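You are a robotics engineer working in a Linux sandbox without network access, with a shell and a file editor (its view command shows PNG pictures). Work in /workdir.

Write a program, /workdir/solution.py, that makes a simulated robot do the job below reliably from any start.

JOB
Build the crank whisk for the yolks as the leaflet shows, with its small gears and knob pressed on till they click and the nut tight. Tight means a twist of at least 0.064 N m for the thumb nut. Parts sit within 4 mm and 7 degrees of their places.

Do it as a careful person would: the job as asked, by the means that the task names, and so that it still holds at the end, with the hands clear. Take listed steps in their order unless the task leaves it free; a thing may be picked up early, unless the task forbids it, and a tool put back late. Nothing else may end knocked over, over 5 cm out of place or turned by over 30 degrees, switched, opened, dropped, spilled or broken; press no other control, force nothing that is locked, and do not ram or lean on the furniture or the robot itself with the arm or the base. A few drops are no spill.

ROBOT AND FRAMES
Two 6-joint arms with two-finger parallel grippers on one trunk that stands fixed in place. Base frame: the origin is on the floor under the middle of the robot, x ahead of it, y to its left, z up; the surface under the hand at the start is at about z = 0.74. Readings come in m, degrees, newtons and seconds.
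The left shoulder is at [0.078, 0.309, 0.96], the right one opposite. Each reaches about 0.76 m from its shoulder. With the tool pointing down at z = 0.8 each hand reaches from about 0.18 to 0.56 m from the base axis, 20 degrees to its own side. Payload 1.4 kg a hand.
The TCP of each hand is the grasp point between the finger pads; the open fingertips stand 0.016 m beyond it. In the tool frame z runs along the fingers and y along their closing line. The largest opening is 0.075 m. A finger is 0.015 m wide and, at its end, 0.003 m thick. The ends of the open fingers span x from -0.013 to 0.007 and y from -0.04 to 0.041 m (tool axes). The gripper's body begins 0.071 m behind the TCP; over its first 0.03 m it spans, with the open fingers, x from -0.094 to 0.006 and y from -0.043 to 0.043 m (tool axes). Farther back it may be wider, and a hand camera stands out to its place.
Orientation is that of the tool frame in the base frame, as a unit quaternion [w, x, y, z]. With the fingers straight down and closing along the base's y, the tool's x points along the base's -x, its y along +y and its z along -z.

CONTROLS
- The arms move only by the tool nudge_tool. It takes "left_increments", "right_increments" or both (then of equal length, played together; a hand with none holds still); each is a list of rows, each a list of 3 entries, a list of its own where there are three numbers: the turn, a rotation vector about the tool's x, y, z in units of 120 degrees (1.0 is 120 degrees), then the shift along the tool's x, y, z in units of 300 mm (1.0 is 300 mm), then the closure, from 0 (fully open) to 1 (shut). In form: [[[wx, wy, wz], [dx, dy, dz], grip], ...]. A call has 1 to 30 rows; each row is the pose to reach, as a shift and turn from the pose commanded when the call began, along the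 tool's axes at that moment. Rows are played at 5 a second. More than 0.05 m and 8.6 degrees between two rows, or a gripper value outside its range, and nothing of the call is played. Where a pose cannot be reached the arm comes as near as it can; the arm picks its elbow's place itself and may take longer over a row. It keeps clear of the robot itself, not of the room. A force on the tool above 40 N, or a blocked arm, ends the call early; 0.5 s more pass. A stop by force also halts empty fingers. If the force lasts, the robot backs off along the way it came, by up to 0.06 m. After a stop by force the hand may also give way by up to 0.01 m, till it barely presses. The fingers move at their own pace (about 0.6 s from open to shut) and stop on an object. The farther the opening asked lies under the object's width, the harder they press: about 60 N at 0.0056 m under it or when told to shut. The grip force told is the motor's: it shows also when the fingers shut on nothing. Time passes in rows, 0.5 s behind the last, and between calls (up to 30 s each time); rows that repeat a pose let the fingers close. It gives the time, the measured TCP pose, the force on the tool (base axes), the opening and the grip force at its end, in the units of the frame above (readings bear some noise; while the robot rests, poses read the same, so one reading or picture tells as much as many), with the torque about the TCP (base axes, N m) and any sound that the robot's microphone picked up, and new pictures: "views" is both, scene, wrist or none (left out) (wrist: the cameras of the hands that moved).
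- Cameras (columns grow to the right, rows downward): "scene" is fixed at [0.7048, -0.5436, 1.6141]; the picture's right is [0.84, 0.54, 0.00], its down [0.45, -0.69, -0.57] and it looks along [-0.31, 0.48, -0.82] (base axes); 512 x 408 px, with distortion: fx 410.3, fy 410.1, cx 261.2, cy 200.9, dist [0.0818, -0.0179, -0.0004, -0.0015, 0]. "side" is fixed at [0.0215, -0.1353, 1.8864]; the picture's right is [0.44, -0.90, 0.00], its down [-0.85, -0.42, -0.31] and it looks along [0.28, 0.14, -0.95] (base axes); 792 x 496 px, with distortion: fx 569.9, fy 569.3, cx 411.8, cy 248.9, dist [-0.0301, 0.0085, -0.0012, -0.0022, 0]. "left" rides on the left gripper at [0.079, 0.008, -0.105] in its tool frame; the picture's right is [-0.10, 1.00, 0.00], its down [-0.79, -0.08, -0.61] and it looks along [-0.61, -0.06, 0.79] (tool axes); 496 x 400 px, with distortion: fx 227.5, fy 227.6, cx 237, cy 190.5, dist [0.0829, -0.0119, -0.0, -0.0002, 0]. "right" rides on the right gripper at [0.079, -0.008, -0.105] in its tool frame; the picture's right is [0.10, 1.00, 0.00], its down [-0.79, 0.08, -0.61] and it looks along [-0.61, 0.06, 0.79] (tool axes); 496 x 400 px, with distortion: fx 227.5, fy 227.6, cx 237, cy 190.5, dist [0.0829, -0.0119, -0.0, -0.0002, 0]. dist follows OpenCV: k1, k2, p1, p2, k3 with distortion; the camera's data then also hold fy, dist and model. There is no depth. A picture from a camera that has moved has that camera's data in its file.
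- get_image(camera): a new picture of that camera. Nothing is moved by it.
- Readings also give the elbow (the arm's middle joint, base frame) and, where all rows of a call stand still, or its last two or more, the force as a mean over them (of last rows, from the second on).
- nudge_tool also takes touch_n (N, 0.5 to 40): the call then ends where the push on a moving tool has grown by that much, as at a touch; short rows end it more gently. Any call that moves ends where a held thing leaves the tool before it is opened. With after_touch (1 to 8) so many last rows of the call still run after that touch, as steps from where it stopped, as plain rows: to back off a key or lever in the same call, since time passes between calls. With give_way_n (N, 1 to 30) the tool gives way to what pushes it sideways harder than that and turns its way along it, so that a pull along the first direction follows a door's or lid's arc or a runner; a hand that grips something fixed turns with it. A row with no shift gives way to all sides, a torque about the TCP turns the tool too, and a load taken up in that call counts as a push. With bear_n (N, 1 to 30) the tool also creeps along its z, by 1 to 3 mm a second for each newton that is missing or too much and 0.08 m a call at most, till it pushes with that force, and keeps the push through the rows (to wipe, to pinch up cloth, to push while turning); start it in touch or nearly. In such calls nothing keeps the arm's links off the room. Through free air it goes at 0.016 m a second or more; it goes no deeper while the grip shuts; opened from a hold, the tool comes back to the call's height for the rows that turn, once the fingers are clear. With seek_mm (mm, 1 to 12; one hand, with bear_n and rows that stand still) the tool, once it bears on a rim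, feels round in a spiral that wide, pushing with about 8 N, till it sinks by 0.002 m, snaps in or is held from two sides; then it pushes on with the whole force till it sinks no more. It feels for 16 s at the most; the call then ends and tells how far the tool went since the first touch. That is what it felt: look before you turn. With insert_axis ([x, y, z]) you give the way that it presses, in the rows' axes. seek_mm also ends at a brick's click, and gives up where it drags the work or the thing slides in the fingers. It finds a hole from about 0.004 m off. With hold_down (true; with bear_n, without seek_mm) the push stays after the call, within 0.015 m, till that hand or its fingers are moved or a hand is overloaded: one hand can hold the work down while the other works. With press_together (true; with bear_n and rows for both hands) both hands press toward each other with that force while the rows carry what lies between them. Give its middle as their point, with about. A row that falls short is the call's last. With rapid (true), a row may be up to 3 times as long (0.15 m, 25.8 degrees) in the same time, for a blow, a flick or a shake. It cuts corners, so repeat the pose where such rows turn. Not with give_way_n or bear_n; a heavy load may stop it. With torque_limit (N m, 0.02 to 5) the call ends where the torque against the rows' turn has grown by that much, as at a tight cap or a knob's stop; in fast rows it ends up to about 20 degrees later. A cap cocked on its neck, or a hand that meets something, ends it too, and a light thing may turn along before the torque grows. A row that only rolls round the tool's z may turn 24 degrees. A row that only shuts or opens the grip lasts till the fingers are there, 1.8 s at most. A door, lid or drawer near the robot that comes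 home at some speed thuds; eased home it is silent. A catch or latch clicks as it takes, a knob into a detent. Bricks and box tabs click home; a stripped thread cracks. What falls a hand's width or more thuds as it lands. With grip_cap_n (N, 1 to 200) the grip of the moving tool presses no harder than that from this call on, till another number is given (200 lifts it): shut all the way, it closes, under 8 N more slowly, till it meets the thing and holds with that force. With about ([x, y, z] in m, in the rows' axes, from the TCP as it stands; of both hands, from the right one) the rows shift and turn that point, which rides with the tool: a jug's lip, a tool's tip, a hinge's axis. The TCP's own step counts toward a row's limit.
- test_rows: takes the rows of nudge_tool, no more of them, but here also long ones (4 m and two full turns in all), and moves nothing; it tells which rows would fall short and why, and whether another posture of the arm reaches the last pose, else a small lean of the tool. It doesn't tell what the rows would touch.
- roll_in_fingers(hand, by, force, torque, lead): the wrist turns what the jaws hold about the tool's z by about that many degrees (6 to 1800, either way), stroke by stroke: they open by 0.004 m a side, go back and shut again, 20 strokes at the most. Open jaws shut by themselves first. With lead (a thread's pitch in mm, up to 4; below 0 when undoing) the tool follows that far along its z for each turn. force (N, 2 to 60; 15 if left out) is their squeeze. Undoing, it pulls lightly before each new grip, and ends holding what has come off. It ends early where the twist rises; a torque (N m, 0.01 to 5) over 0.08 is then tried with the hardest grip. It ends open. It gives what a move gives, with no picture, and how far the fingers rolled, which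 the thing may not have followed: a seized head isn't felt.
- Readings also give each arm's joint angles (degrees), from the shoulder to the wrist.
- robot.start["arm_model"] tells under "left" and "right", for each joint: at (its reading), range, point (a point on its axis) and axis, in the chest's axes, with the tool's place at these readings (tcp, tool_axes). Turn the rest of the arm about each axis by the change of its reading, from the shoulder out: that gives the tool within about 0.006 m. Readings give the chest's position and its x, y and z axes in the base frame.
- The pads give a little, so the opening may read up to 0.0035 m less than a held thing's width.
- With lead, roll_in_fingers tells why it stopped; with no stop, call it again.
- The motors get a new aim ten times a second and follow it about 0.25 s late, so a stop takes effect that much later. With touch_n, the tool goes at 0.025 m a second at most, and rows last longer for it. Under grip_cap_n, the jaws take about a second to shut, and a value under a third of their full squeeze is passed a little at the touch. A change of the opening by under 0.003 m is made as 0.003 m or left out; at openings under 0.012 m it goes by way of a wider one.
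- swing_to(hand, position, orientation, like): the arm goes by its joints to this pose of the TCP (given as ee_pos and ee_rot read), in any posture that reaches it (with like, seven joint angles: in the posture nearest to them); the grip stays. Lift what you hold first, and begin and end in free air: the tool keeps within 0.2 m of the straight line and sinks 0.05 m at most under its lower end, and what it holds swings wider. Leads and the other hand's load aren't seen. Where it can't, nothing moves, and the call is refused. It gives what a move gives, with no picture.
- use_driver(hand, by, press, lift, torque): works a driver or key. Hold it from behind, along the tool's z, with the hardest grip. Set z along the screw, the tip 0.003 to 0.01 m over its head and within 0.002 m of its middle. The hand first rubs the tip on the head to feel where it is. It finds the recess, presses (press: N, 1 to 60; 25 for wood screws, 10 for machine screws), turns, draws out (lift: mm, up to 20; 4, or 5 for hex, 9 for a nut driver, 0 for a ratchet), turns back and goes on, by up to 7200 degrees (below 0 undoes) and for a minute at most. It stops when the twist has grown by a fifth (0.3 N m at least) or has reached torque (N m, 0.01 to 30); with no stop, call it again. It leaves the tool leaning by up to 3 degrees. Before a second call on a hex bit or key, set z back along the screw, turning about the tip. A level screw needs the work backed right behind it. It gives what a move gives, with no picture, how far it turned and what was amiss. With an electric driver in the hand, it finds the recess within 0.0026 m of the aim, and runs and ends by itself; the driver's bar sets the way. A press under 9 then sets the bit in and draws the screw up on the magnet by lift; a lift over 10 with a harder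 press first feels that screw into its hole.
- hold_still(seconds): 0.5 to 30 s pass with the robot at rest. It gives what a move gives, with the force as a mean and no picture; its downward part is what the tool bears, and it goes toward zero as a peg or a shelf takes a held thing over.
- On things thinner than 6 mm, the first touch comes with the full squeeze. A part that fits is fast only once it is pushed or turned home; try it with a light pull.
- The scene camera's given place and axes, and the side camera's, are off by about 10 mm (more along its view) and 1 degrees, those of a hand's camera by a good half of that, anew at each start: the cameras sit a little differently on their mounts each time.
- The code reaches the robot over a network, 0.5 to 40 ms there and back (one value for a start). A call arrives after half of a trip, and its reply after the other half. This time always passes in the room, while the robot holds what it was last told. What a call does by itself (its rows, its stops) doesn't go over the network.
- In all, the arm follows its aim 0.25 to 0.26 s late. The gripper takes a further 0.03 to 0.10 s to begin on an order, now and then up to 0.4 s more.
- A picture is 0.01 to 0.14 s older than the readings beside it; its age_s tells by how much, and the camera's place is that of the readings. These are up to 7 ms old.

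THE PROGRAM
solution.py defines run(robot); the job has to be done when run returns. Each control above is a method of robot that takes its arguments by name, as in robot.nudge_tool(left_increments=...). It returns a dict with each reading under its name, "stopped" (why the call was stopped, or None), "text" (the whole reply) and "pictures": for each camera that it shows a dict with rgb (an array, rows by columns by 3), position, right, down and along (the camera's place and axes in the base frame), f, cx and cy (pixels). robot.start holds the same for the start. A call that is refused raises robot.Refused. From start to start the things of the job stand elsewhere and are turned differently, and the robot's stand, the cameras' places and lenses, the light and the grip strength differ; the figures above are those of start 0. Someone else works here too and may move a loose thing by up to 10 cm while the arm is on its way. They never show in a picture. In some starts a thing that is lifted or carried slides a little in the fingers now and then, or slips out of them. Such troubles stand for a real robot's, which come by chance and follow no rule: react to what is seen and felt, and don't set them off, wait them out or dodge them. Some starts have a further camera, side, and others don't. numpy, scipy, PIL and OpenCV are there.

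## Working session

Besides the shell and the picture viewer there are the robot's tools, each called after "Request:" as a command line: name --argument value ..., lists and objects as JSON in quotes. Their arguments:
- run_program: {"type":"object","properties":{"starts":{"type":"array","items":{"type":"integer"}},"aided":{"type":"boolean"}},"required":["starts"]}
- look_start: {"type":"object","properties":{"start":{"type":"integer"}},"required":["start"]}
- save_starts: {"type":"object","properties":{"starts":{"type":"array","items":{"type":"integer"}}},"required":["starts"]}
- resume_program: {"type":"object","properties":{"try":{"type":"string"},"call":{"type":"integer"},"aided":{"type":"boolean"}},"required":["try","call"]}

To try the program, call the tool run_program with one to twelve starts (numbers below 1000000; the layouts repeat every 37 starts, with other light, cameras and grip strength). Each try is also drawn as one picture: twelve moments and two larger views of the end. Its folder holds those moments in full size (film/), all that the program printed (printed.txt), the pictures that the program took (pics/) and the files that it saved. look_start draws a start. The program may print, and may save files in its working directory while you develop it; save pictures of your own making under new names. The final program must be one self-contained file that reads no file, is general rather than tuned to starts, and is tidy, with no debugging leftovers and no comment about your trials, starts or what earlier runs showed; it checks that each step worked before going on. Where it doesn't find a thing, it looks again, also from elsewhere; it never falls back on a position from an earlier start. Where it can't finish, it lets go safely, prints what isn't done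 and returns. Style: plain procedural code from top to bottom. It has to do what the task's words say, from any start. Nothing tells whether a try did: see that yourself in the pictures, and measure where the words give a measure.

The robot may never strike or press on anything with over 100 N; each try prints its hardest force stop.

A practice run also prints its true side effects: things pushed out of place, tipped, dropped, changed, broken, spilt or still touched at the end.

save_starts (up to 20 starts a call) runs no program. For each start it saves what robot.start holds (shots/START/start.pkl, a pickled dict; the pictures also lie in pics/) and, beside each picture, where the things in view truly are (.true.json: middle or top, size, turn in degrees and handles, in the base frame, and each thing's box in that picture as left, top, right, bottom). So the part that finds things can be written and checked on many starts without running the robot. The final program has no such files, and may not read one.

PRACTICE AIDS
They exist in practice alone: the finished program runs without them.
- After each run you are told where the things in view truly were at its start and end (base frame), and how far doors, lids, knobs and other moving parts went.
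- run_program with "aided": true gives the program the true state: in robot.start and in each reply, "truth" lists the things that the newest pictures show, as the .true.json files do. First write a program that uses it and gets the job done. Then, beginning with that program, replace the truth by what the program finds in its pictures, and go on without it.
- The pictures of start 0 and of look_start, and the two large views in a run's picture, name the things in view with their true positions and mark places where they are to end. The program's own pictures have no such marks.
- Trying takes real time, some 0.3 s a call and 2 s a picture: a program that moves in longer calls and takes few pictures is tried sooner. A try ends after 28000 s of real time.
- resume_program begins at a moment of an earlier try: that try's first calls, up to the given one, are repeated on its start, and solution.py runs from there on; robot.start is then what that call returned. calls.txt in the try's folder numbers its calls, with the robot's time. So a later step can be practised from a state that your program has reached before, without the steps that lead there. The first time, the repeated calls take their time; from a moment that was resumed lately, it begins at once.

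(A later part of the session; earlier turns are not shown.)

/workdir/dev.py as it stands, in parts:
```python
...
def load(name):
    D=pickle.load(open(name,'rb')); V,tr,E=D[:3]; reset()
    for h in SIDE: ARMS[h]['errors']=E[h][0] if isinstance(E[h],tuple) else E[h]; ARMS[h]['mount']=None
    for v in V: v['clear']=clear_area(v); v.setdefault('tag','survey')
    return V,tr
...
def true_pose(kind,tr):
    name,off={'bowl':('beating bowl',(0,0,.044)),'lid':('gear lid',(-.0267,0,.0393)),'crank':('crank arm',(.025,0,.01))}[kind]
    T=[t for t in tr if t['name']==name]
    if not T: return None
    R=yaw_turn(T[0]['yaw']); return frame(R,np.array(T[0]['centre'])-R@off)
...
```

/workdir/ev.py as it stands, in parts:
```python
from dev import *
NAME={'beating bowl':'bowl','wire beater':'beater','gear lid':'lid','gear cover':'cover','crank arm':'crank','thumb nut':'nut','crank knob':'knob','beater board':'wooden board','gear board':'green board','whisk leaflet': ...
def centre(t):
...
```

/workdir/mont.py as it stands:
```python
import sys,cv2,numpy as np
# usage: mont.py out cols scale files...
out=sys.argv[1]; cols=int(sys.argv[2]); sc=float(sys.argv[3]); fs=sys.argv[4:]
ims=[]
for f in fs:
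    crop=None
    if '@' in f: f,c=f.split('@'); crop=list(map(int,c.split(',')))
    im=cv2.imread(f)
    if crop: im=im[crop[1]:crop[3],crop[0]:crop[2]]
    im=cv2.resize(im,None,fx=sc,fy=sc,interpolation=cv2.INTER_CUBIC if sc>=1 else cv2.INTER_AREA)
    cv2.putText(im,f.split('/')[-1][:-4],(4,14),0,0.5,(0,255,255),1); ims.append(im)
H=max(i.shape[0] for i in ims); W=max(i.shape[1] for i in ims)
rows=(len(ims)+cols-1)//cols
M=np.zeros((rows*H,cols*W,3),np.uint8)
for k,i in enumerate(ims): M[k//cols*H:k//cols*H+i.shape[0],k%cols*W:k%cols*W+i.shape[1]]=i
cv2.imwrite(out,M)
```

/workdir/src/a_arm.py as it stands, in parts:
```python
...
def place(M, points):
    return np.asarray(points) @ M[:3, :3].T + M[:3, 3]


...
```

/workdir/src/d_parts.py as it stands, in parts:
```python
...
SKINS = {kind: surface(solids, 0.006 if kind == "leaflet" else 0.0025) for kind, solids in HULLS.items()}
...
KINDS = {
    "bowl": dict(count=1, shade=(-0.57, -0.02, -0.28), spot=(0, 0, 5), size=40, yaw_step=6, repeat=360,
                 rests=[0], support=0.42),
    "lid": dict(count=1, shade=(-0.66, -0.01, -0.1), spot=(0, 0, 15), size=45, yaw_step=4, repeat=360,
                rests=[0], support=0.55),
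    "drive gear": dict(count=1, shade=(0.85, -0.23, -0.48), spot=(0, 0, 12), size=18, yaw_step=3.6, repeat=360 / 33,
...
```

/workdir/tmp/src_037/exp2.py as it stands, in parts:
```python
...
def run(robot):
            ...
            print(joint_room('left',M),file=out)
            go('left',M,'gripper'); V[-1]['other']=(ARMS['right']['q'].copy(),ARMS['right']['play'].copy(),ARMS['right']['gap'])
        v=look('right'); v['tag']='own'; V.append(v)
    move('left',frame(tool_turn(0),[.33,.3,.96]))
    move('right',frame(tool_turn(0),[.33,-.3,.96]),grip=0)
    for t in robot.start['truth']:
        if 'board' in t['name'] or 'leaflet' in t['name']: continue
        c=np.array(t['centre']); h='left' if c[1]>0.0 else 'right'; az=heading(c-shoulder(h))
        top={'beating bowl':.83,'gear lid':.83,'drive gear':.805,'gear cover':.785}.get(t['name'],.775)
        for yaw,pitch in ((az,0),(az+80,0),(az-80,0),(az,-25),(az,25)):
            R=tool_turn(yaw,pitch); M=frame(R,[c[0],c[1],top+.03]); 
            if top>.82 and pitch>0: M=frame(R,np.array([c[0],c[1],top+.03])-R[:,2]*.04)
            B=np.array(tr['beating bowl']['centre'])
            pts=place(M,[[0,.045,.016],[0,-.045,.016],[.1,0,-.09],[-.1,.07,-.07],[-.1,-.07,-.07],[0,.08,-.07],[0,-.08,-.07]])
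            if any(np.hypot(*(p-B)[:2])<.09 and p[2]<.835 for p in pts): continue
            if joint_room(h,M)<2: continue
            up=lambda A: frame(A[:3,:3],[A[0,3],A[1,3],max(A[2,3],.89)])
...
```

View /workdir/runs/040_start78/film.png

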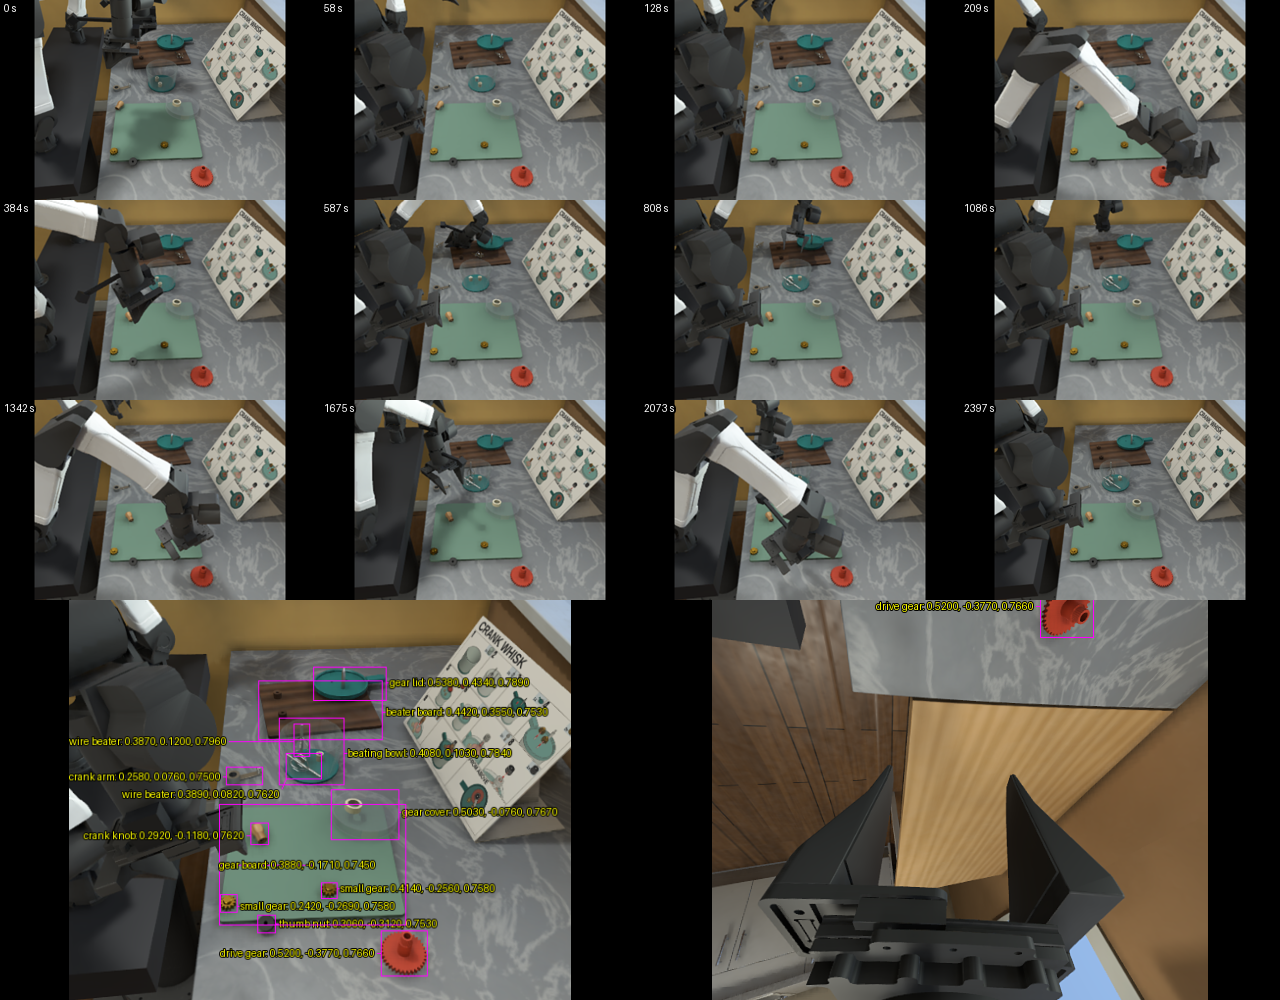

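```bash
cd /workdir && for f in runs/0[2-4]*_start*/log.txt; do grep -H -A1 "left the tool" $f | grep "TROUBLE" | sed 's/.*runs\///; s/log.txt//' | sed "s/TROUBLE.*\['attempt'//" | cut -c1-170; done; echo; grep -h "  hold" runs/0{37,38,40}_*/log.txt | python3 -c "
import sys,re,numpy as np
for l in sys.stdin:
    v=[float(x) for x in l[l.rindex('[')+1:l.rindex(']')].split()]
    if np.linalg.norm(v[:3])>4.5 or np.linalg.norm(v[3:])>7: print(l.strip()[:120])
"; ls -d runs/0[2-4]*_start* | wc -l; grep -c "^\[.*survey" runs/0[2-4]*_start*/log.txt | grep -c ':2'
```

```text
025_start3/:[1657 227s] , 'fit_part', 'fetch', 'put', 'go_to', 'travel']
025_start6/:[192 122s] , 'fit_part', 'line_up', 'go_to', 'travel']
025_start7/-[142 110s] , 'fit_part', 'fetch', 'pick']
026_start9/:[272 222s] , 'fit_part', 'line_up', 'go_to', 'travel']
026_start9/-[599 336s] , 'fit_part', 'fetch', 'pick']
027_start11/-[472 270s] , 'fit_part', 'fetch', 'pick']
027_start15/-[556 281s] , 'fit_part', 'fetch', 'pick']
029_start16/-[477 296s] , 'fit_part', 'fetch', 'pick']
029_start16/-[602 385s] , 'fit_part', 'fetch', 'pick']
029_start19/:[461 358s] , 'fit_part', 'line_up', 'go_to', 'travel']
029_start19/-[600 430s] , 'fit_part', 'fetch', 'pick']
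030_start19/-[712 322s] , 'fit_part', 'fetch', 'pick']
030_start19/-[752 327s] , 'fit_part', 'fetch', 'pick']
033_start35/:[172 165s] , 'fit_part', 'line_up', 'hover_over', 'go_to', 'travel']
033_start4/:[214 158s] , 'fit_part', 'fetch', 'put', 'go_to', 'travel']
033_start4/-[684 255s] , 'fit_part', 'fetch', 'pick']
037_start45/:[204 105s] , 'fit_part', 'stand_bowl', 'put', 'go_to', 'travel']
037_start45/-[849 201s] , 'fit_part', 'fetch', 'pick']
038_start44/-[751 194s] , 'fit_part', 'place_part', 'fetch', 'pick']
040_start78/:[540 218s] , 'fit_part', 'place_part', 'aim', 'settle']
040_start91/:[804 264s] , 'recover', 'put_aside', 'put', 'go_to', 'travel']

[815 191s]   hold drive gear 1.583 [ 0.07  1.8  -0.23 -9.42 -0.02 -9.76]
[296 157s]   hold beater 1.246 [-1.33 -0.54  4.52  3.76 -0.23  1.31]
[747 210s]   hold drive gear 1.597 [ -0.92   0.79  -0.24  -4.32  -0.1  -11.97]
[414 150s]   hold beater 1.664 [-1.84  0.02  4.11  0.42  0.87  0.54]
[586 169s]   hold beater 1.481 [-0.62 -0.38  5.04 -3.57 -1.73 -1.12]
[1063 229s]   hold drive gear 1.818 [ -1.13   0.75  -0.23  -8.87   0.67 -25.12]
[826 192s]   hold drive gear 1.463 [  0.43   1.02  -0.3   -5.42   0.79 -11.01]
[356 129s]   hold beater 1.301 [ 0.72 -0.24  5.7  -0.79 -1.8  -0.19]
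[570 161s]   hold small gear 1.534 [ 0.04 -0.07  0.12 -0.75 -0.19  7.3 ]
[716 177s]   hold drive gear 1.49 [ -1.1    0.98  -1.49 -20.09  -0.63 -14.17]
[254 118s]   hold beater 1.318 [-1.06 -0.73  4.4  -2.08 -1.19 -1.92]
[564 157s]   hold small gear 2.315 [-0.11 -0.33 -0.22 -0.58 -0.44 -7.49]
[759 177s]   hold drive gear 1.471 [ -0.69   0.75  -0.14  -8.09   0.52 -13.34]
[716 192s]   hold drive gear 1.51 [-0.4   0.77  0.02 -7.35  0.35 -8.21]
[300 127s]   hold beater 1.208 [  1.26   1.45   6.18 -19.08   0.3   -7.07]
[1076 267s]   hold nut 1.114 [-3.71 -0.24 -3.03  0.14 -0.43 -0.62]
[362 135s]   hold beater 1.617 [ 1.75 -0.41  4.65  4.27 -0.08  1.52]
[787 234s]   hold drive gear 1.628 [-0.65  0.26 -0.71 -2.61  0.78 -6.87]
[470 144s]   hold beater 1.477 [-2.54 -0.17  6.05  0.59 -3.33  0.76]
[792 185s]   hold small gear 1.464 [-0.7   0.1  -0.25 -0.53 -0.24 -7.66]
[350 146s]   hold beater 1.391 [1.18 0.29 4.89 0.7  0.93 0.66]
[1020 320s]   hold drive gear 1.251 [ -0.49  -2.19   0.4   -6.47   0.03 -10.7 ]
[259 122s]   hold beater 1.411 [ 0.88 -0.15  5.16  2.34 -1.71  0.63]
[419 149s]   hold beater 1.397 [-1.63 -1.5   4.    0.7  -0.77 -0.13]
[830 213s]   hold drive gear 1.582 [ -0.03   0.4   -0.57  -5.54   0.7  -10.39]
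[1032 735s]   hold beater 1.268 [ 0.43 -1.92  6.79 -0.82 -3.59 -0.86]
[330 201s]   hold beater 1.445 [  1.36  -0.54   2.4  -17.21  -1.71  -6.07]
[1038 348s]   hold drive gear 1.768 [  0.74   0.49  -0.61  -5.04   0.1  -11.17]
[764 244s]   hold drive gear 1.736 [-0.74  1.12  0.68 -8.58 -0.23 -8.92]
[1079 303s]   hold nut 0.656 [ 2.94 -1.23  3.34  2.56  0.45  0.79]
[296 162s]   hold beater 1.167 [ 0.4   0.41  4.84  1.98 -1.93  0.88]
[976 288s]   hold cover 1.388 [ 4.62 -3.59  0.11  1.29  0.8   2.35]
[336 175s]   hold beater 0.968 [ 2.93  1.07 -4.66  1.54  3.56 -0.11]
[430 188s]   hold beater 1.286 [ 4.07 -3.13  0.35 -0.64 -1.1  -0.81]
[686 236s]   hold small gear 1.306 [ 0.61  1.48  0.59 -2.72 -0.94  8.54]
[796 264s]   hold small gear 1.124 [-1.19 -0.07 -2.04  0.22 10.87  2.08]
[908 281s]   hold small gear 1.776 [ 2.91 -1.04 -3.38 -0.77  1.11  2.41]
[1128 310s]   hold cover 1.417 [ 3.35  1.27 -4.66  1.16  1.75  2.48]
[454 175s]   hold beater 1.313 [-1.65  0.04  4.6  -1.13 -1.56 -0.65]
[382 244s]   hold beater 1.287 [-0.45 -0.88  6.01 -1.4  -2.26 -0.91]
[779 315s]   hold small gear 1.643 [ 0.22  0.01  0.16 -0.58  0.53  7.69]
[860 332s]   hold drive gear 1.568 [ 0.31  1.    0.17 -6.28  0.71 -9.73]
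[497 212s]   hold beater 1.108 [ 0.21  0.05  4.94 -0.28 -2.39 -0.15]
[1162 330s]   hold nut 1.028 [-2.45  1.41  3.69  0.31  0.67  0.48]
91
79
```

```bash
cd /workdir/runs/040_start74 && python3 ../../mont.py /workdir/tmp/a.png 1 1 s0321_insp*.jpg s0403_insp*.jpg s0966_insp*.jpg s0972_insp*.jpg s1009_insp*.jpg; head -12 log.txt | cut -c1-200; cd ../040_start77; tail -22 mass.txt; W=200; sed -n '/^\[1716/,/^\[1812/p' log.txt | cut -c1-200
```

```text
[154 40s] survey 48 0.282
[155 169s] CHECKPOINT survey
[161 172s] inspect bowl [1.26, 1.28] trust 1.278 moved [-0.09 -1.01  0.01] tilt 0.201
[161 181s]   place 0.197 0.197 [0.36 0.05] -85.682
[167 182s] inspect beater [1.33] trust 1.326 moved [-1.31 -0.65  0.28] tilt 105.386
[167 188s] plan beater right direct inf cost 7.737 lean -66 take 0.905 own 2.673 stage
[173 192s] inspect drive gear [1.65, 1.79] trust 1.789 moved [-0.05  0.2   0.1 ] tilt 11.256
[179 194s] inspect small gear [2.11, 2.11] trust 2.112 moved [ 0.64 -0.08  0.01] tilt 0.023
[185 195s] inspect nut [1.06, 1.05] trust 1.055 moved [ 0.51 -0.26 -0.02] tilt 36.084
[191 196s] inspect cover [1.33] trust 1.332 moved [ 0.44  0.23 -0.13] tilt 0.052
[197 196s] in sight 1.0
[197 197s] hover beater 1.241 [ 0.22 -0.33 -2.2 ]
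1087 nut 0.022 0.018 [ 0.06  0.24 -0.19  0.02  0.13  0.  ] [-0.03 -0.14  0.27 -0.    0.18  0.07]
1089 nut 0.034 0.018 [ 0.04  0.19 -0.1  -0.13  0.03 -0.35] [-0.   -0.02  0.17  0.01  0.24  0.07]
1091 nut 0.038 0.018 [-0.06 -0.38  0.1  -0.16 -0.02  0.14] [ 0.02  0.08  0.12 -0.06  0.25 -0.1 ]
1093 nut 0.037 0.018 [-0.15 -0.29  0.28 -0.11  0.1   0.13] [-0.01 -0.11  0.17 -0.14  0.24 -0.03]
1097 nut 0.028 0.018 [-0.19  0.35 -0.27  0.27  0.2   0.08] [-0.09 -0.26  0.31 -0.19  0.29  0.03]
1099 nut 0.056 0.018 [-0.17  0.16 -0.06 -0.27 -0.11 -0.02] [-0.19 -0.08  0.18 -0.05  0.39  0.07]
1101 nut 0.036 0.018 [ 0.18 -0.32  0.43 -0.27 -0.27 -0.3 ] [-0.27 -0.01  0.15 -0.19  0.34  0.06]
1103 nut 0.057 0.018 [ 0.11 -0.21  0.41 -0.41 -0.14 -0.08] [-0.18 -0.17  0.36 -0.32  0.2  -0.09]
1718 knob 0.161 0.013 [-0.11 -3.2   5.88 -3.26  0.17  0.09] [ 0.04 -1.13  0.51 -0.69  0.18 -0.3 ]
1724 knob 0.065 0.013 [ 0.56  2.42 -3.27  1.69 -1.39  0.72] [-0.01 -2.72  3.45 -2.32  0.26 -0.25]
1730 knob 0.082 0.012 [ 0.36  2.11 -2.63  1.24 -1.07  0.95] [-0.01 -2.72  3.45 -2.32  0.26 -0.25]
1732 knob 0.082 0.012 [ 0.33  2.32 -3.36  1.49 -1.16  0.79] [-0.01 -2.72  3.45 -2.32  0.26 -0.25]
1734 knob 0.072 0.012 [ 0.14  1.09 -1.23  0.7  -0.59  0.69] [ 0.15 -1.56  1.77 -1.57 -0.31  0.14]
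1736 knob 0.061 0.012 [ 0.05  0.81 -0.87  0.55 -0.1   0.23] [ 0.22 -1.02  1.16 -1.23 -0.61  0.49]
1738 knob 0.036 0.012 [-0.08  0.62 -0.83  0.68 -0.03  0.23] [ 0.25 -0.62  0.72 -0.95 -0.66  0.6 ]
1742 knob 0.048 0.012 [-0.05 -0.05 -0.06  0.11 -0.04 -0.03] [ 0.21 -0.31  0.31 -0.61 -0.67  0.72]
1744 knob 0.081 0.012 [ 0.06 -0.21  0.89 -0.64 -0.12  0.01] [ 0.18 -0.33  0.28 -0.55 -0.69  0.7 ]
1746 knob 0.076 0.012 [ 0.01 -0.06  0.17 -0.17 -0.19  0.02] [ 0.21 -0.44  0.72 -0.87 -0.75  0.71]
1750 knob 0.068 0.012 [-0.15  0.   -0.12  0.08  0.28 -0.22] [ 0.22 -0.47  0.81 -0.96 -0.85  0.72]
1752 knob 0.068 0.012 [ 0.01 -0.05  0.01  0.02 -0.19  0.13] [ 0.15 -0.47  0.75 -0.92 -0.71  0.61]
1754 knob 0.072 0.012 [-0.02  0.16 -0.33  0.07 -0.17 -0.08] [ 0.15 -0.49  0.75 -0.91 -0.8   0.67]
1756 knob 0.067 0.012 [-0.02  0.17 -0.46  0.19  0.05 -0.05] [ 0.14 -0.41  0.59 -0.88 -0.88  0.63]
[1716 374s] gripped knob gap 23.2 51.8 off [ 1.84 -0.71  3.65]
[1728 378s]   base lid 0.78 [ 0.92  0.07 -0.59] [[0.2, -0.2, 0.3], [-0.1, 0.2, -0.1]]
[1728 378s]   base crank [1.09 1.23] [-54.05   2.24  -0.17] [[0.1, 0.1, -0.1], [-0.1, -0.1, 0.2]]
[1728 379s]   hold knob 1.538 [0.64 0.74 1.79 0.15 3.79 0.8 ]
[1728 379s]   room [46.99 44.  ] [12.] 0.442
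[1740 379s] CHECKPOINT over knob
[1748 382s]   base lid 0.798 [ 0.01 -0.41  0.17] [[-0.4, -0.3, 0.4], [0.1, 0.6, -0.1]]
[1748 382s]   base crank [1.18 1.17] [-54.16   2.     0.2 ] [[-0.4, -0.2, 0.2], [0.1, 0.1, 0.1]]
[1748 383s]   hold knob 1.504 [ 0.25 -0.64 -0.3  -0.01  0.03  0.01]
[1748 383s]   change [ 0.48 -0.1  -0.02 -0.24 -0.35 -0.06]
[1766 383s]   sink 1.0 11.654 [2.39 2.64]
[1768 383s]   sink 1.423 1.423 [-2.43 -3.09]
[1774 386s]   base lid 0.807 [0.37 0.34 0.02] [[0.5, -1.3, 0.2], [-0.0, 0.7, -0.1]]
[1774 386s]   base crank [1.2  1.23] [-51.07   2.25   0.68] [[-0.4, -0.2, 0.2], [0.5, 0.2, -0.3]]
[1774 386s]   hold knob 1.408 [-0.26  1.13 -0.1   0.01 -0.21 -0.01]
[1774 386s] insert error [0.39 2.38 0.24 0.  ]
[1778 386s]   > nudge stopped in row 9 (right hand): the arm was blocked; the commanded pose is now the measured one
[1791 387s] RESYNC right [ -6.59   5.85 -12.53] [ 2.67  0.53 -0.37] [ 0.09 -0.12  0.18 -1.46 -0.43  0.02]
[1795 389s]   base lid 0.931 [-0.55 -0.19 -0.81] [[-0.1, 0.1, 0.3], [-0.4, 0.5, 0.9]]
[1795 390s]   base crank [1.22 1.08] [-51.79   1.53   0.36] [[-0.0, -0.1, 0.0], [0.1, -0.1, -0.1]]
[1795 390s] sight knob 1.648 [57.75  0.04  5.97]
[1812 390s]   press 8 [-2.07 -0.29 -2.91]
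```

View /workdir/tmp/a.png

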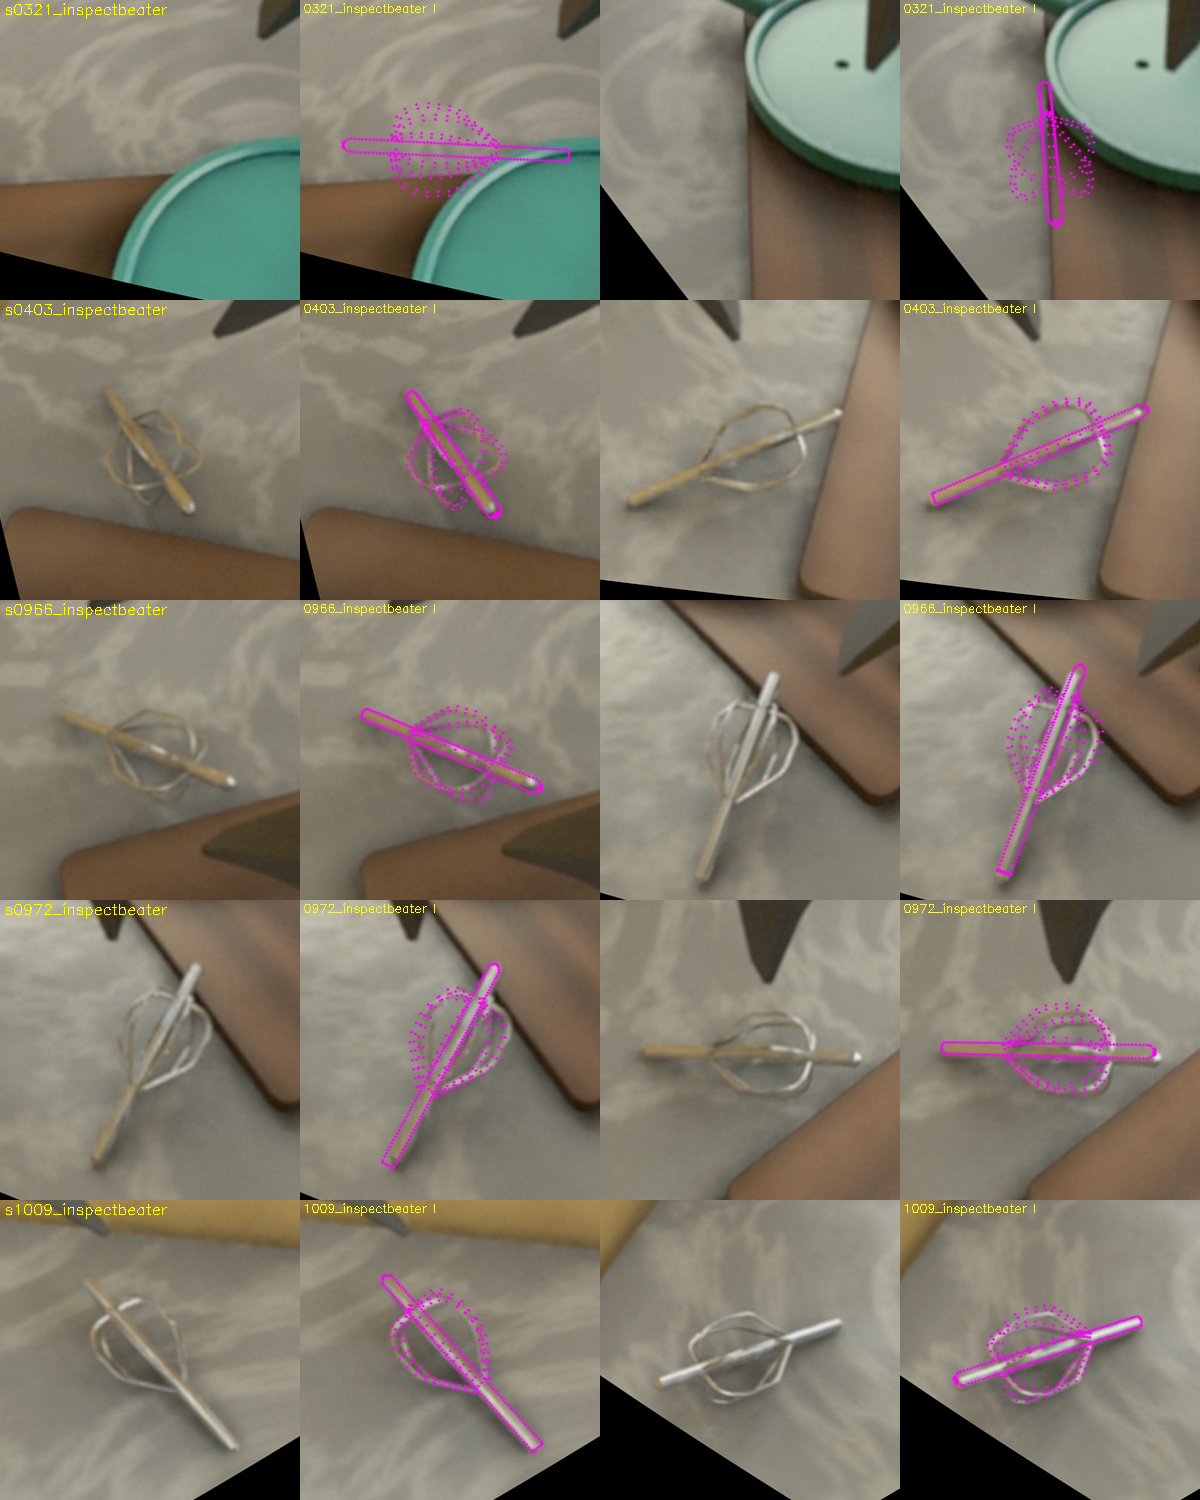

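```bash
cd /workdir && cat > t.py <<'E'
from dev import *
import re,gzip
NAME={'bowl':'beating bowl','beater':'wire beater','lid':'gear lid','cover':'gear cover','crank':'crank arm','nut':'thumb nut','knob':'crank knob'}
R=[]
for lf in sorted(glob.glob('runs/0[23][0-9]_start*/log.txt')+glob.glob('runs/040_*/log.txt')):
    if lf<'runs/029': continue
    for l in open(lf):
        m=re.match(r'\[(\d+) \d+s\] inspect (.*?) \[(.*?)\] trust (\S+) moved \[(.*?)\]',l)
        if not m: continue
        kind=m[2]; fits=[float(x) for x in m[3].split(',')]
        if fits[0]>1.05 : R.append((kind,fits[0],max(fits),True,lf,m[1],0)); continue
        f=lf.replace('log.txt',f's{int(m[1]):04d}_inspect{kind.replace(" ","")}.pgz')
        if not os.path.exists(f): continue
        V,items,things,table,tr=pickle.load(gzip.open(f)); S=SKINS[kind]; c=place(items[0][1],(S.min(0)+S.max(0))/2)
        d=min([np.linalg.norm(c-t['centre']) for t in tr or [] if t['name']==NAME.get(kind,kind)]+[9])
        R.append((kind,fits[0],max(fits),d<.017,lf,m[1],d))
print(len(R))
for k in KINDS:
    print(k,sum(r[0]==k for r in R))
    print('  true ',' '.join(f'{r[1]:.2f}/{r[2]:.2f}' for r in sorted(R,key=lambda r:r[1]) if r[0]==k and r[3] and r[1]<.9))
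    print('  false',' '.join(f'{r[1]:.2f}/{r[2]:.2f}'+(f'({r[4][5:-8]} {r[5]} {r[6]:.3f})' if r[1]>.45 else '') for r in sorted(R,key=lambda r:r[1]) if r[0]==k and not r[3]))
E
python3 t.py
```

```text
1326
bowl 116
  true  0.22/1.18 0.29/1.04 0.35/1.00 0.39/1.26 0.47/1.23 0.50/1.12 0.51/1.21 0.53/1.09 0.55/1.21 0.57/1.24 0.59/1.29 0.62/1.36 0.63/1.08 0.63/1.19 0.66/1.21 0.67/1.30 0.67/1.21 0.68/1.13 0.68/1.10 0.68/1.12 0.70/1.13 0.71/1.10 0.75/1.16 0.77/1.14 0.77/1.14 0.78/1.19 0.81/1.27 0.82/1.17 0.82/1.13 0.84/1.00 0.85/1.15 0.85/1.32
  false 
lid 95
  true  0.70/1.10
  false 
drive gear 75
  true  0.22/1.19 0.83/1.54
  false 
small gear 228
  true  -0.04/2.19 0.01/2.05 0.05/2.06 0.06/1.93 0.07/1.90 0.24/2.29 0.70/0.98 0.74/1.97
  false 0.00/0.03 -0.00/0.09 0.02/0.14 0.39/0.40 0.40/0.40 0.42/0.42 0.50/0.50(038_start49 684 0.038) 0.69/0.99(029_start19 624 0.018)
nut 109
  true  0.87/0.87
  false 0.00/0.00 0.01/0.07
knob 124
  true  0.21/1.36 0.46/1.48 0.53/1.55 0.56/0.67 0.58/1.60 0.61/1.42 0.62/1.45 0.63/1.31 0.64/1.52 0.64/1.54 0.69/1.40 0.69/1.64 0.71/1.50 0.76/1.52 0.78/1.45 0.85/1.57 0.86/1.44 0.88/1.38
  false 0.47/0.62(040_start78 205 0.079)
cover 123
  true  0.23/0.25 0.34/0.36 0.44/0.44 0.45/0.64 0.50/0.58 0.53/0.60 0.61/0.61 0.62/0.62 0.65/0.75 0.67/0.68 0.69/0.75 0.70/0.75 0.72/0.72 0.73/0.73 0.75/0.79 0.81/0.81 0.87/0.87
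  false -0.03/0.08 0.08/0.20
beater 342
  true  0.31/1.54 0.33/0.47 0.42/0.77 0.45/1.00 0.46/1.40 0.49/1.04 0.50/1.15 0.51/1.30 0.51/1.04 0.55/0.81 0.56/1.40 0.56/0.92 0.62/0.98 0.62/0.99 0.62/1.33 0.62/1.14 0.62/1.11 0.62/0.98 0.62/0.89 0.63/1.08 0.63/1.15 0.64/0.98 0.66/1.08 0.66/1.01 0.66/1.13 0.67/1.28 0.68/1.21 0.68/1.01 0.68/1.27 0.68/1.47 0.68/0.68 0.70/1.24 0.70/0.85 0.71/0.89 0.71/1.20 0.71/0.71 0.72/1.13 0.73/1.02 0.73/0.73 0.74/0.95 0.75/1.11 0.76/1.13 0.76/0.86 0.76/1.34 0.76/1.25 0.76/1.34 0.76/1.28 0.76/1.15 0.77/0.92 0.77/0.93 0.77/1.05 0.78/0.93 0.78/1.29 0.78/0.80 0.79/0.91 0.79/0.82 0.80/0.83 0.81/1.27 0.81/1.18 0.81/1.08 0.81/1.52 0.82/1.08 0.83/1.00 0.83/1.17 0.83/1.12 0.84/1.26 0.84/1.25 0.84/1.07 0.84/1.14 0.84/0.98 0.84/1.65 0.84/1.10 0.84/1.23 0.84/0.90 0.84/0.96 0.85/0.98 0.85/0.89 0.85/1.13 0.86/0.97 0.86/0.86 0.86/1.07 0.86/0.90 0.86/1.24 0.87/1.16 0.87/1.23 0.87/1.14 0.87/1.08 0.87/1.15 0.89/1.20 0.89/1.25 0.89/0.94 0.89/0.89
  false -0.19/0.38 -0.11/0.33 -0.04/0.32 0.06/0.39 0.08/0.20 0.11/0.56 0.14/0.34 0.18/0.28 0.18/0.81 0.20/0.49 0.21/0.41 0.24/0.63 0.24/0.70 0.24/0.51 0.26/0.73 0.27/0.46 0.28/0.55 0.29/0.56 0.29/0.39 0.29/0.40 0.33/0.47 0.35/0.77 0.35/0.35 0.36/0.49 0.38/0.63 0.38/0.60 0.39/0.73 0.39/0.87 0.39/0.65 0.40/0.40 0.40/0.45 0.41/0.43 0.42/0.76 0.43/0.43 0.45/0.62 0.45/0.61 0.53/0.77(030_start19 122 0.363) 0.55/0.75(029_start17 412 0.324) 0.61/0.85(029_start17 2283 0.400) 0.62/0.63(029_start17 2617 0.375) 0.63/0.63(029_start17 2518 0.402) 0.63/0.63(029_start24 280 0.320) 0.66/0.67(029_start17 1064 0.329) 0.67/0.74(029_start17 308 0.387) 0.68/0.74(029_start17 1480 0.369) 0.69/0.70(029_start17 2292 0.399) 0.73/0.73(040_start93 193 0.353) 0.74/0.76(029_start17 1583 0.393) 0.78/0.79(029_start19 261 0.230) 0.79/0.79(029_start17 634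 0.333) 0.86/0.87(029_start17 1051 0.329)
crank 114
  true  0.71/1.27
  false -0.00/0.04
```

```bash
cd /workdir/runs && python3 ../mont.py /workdir/tmp/a.png 2 0.7 029_start17/s0308_insp*.jpg 029_start17/s1051_insp*.jpg 029_start17/s0412_insp*.jpg 040_start93/s0193_insp*.jpg 029_start24/s0280_insp*.jpg 029_start19/s0261_insp*.jpg 030_start19/s0122_insp*.jpg 040_start74/s0855_insp*.jpg; grep -h "inspect cover" 03[3-9]*/log.txt 040*/log.txt | awk '{gsub(/[\[\],]/,""); if ($5<0.9) print}' | cut -c1-120; grep -A6 "^\[193 " 040_start93/log.txt | cut -c1-150
```

```text
510 243s inspect cover 0.08 0.2 trust 0.204 moved  9.56 -1.84  6.66 tilt 5.5
[193 179s] inspect beater [0.73, 0.64] trust 0.729 moved [ 1.54  0.44 -0.56] tilt 103.833
[210 180s] seek 0.17 ['beater'] {'beater': []}
[276 217s] seek 2 [] {'beater': ['b0.85', 'b0.64', 'b0.00', 'b0.51', 'b0.00', 'b0.63', 'b0.00', 'b0.60', 'b0.00']}
[286 219s] inspect bowl [1.05, 1.21] trust 1.211 moved [-0.47  1.02 -0.06] tilt 0.128
[286 222s]   place 0.324 0.324 [0.4 0.1] 150.0
[292 224s] inspect small gear [2.12, 2.12] trust 2.123 moved [ 0.54  0.48 -0.01] tilt 0.015
[298 226s] inspect crank [1.26, 1.26] trust 1.261 moved [-1.28  0.51 -0.01] tilt 0.042
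```

View /workdir/tmp/a.png

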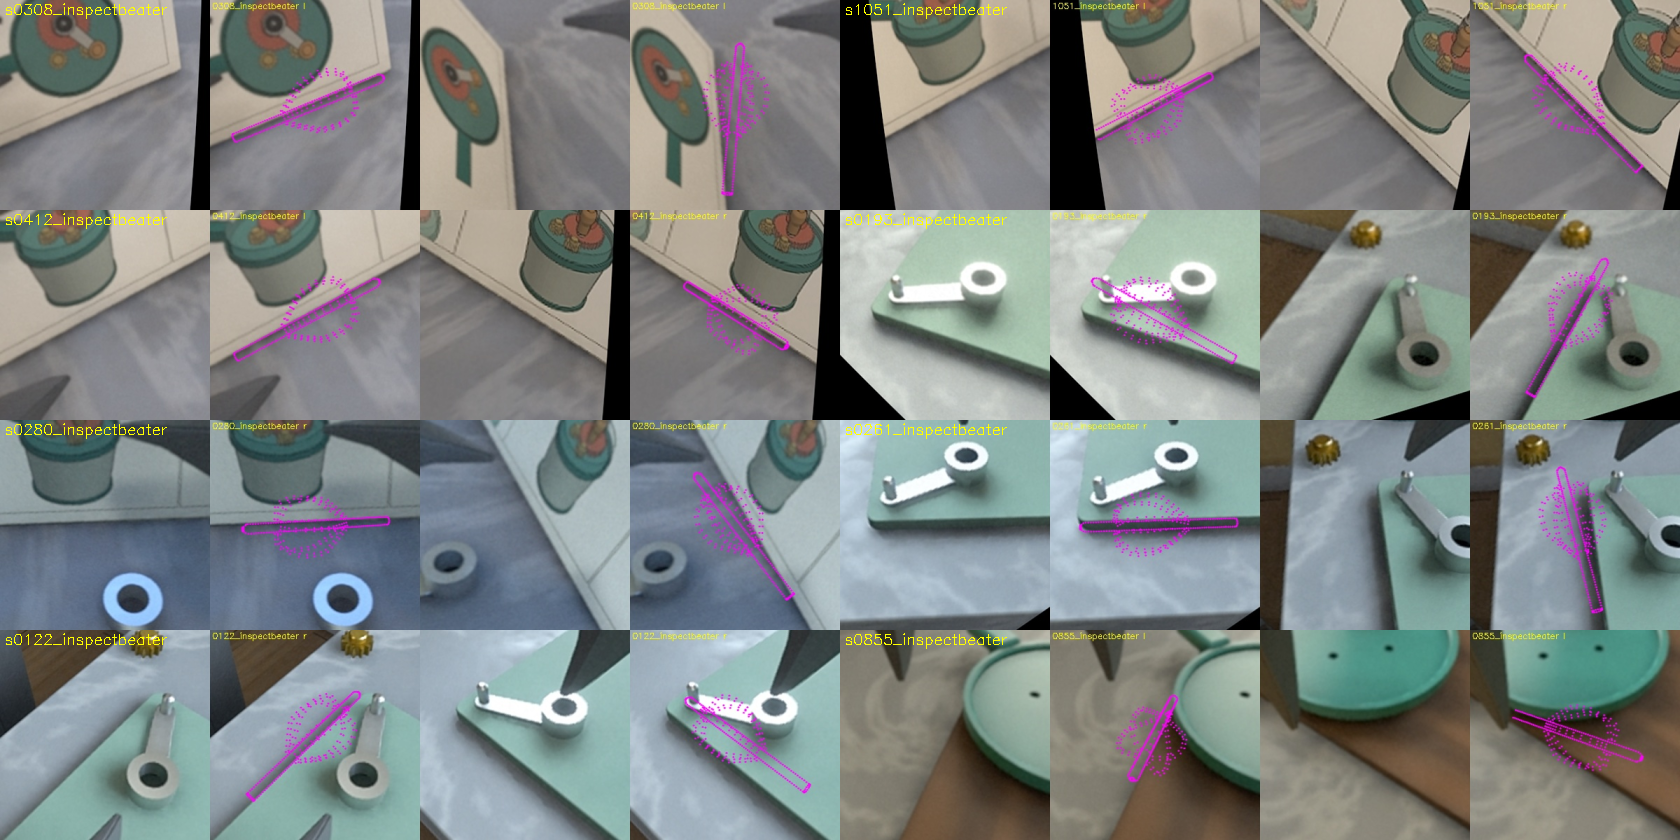

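```bash
cd /workdir; ls; wc -l src/*.py
```

```text
B
L
__pycache__
ba0.py
ba1.py
ba2.py
ba3.py
build.sh
ck.txt
dev.py
dims.py
e.py
ed.py
ev.py
final.sh
kin0.py
meas.py
mont.py
nutlog.py
pics
pl.py
runs
shots
solution.py
src
start0
survey_design.py
t.py
t2.py
t3.py
tmp
tr.py
   353 src/a_arm.py
   240 src/b_calib.py
    40 src/base.py
   256 src/c_fit.py
   102 src/d_parts.py
   196 src/e_space.py
    22 src/exp10.py
    23 src/exp11.py
    11 src/exp12.py
    19 src/exp13.py
    49 src/exp2.py
    53 src/exp3.py
    54 src/exp4.py
    13 src/exp5.py
     3 src/exp6.py
    33 src/exp7.py
    44 src/exp8.py
    22 src/exp9.py
    30 src/exp_cal.py
    13 src/exp_move.py
   309 src/f_find.py
   194 src/g_look.py
   251 src/h_grip.py
   234 src/i_carry.py
   218 src/j_seat.py
   153 src/k_fit.py
   150 src/l_nut.py
   179 src/m_job.py
    77 src/zdev.py
  3341 total
```

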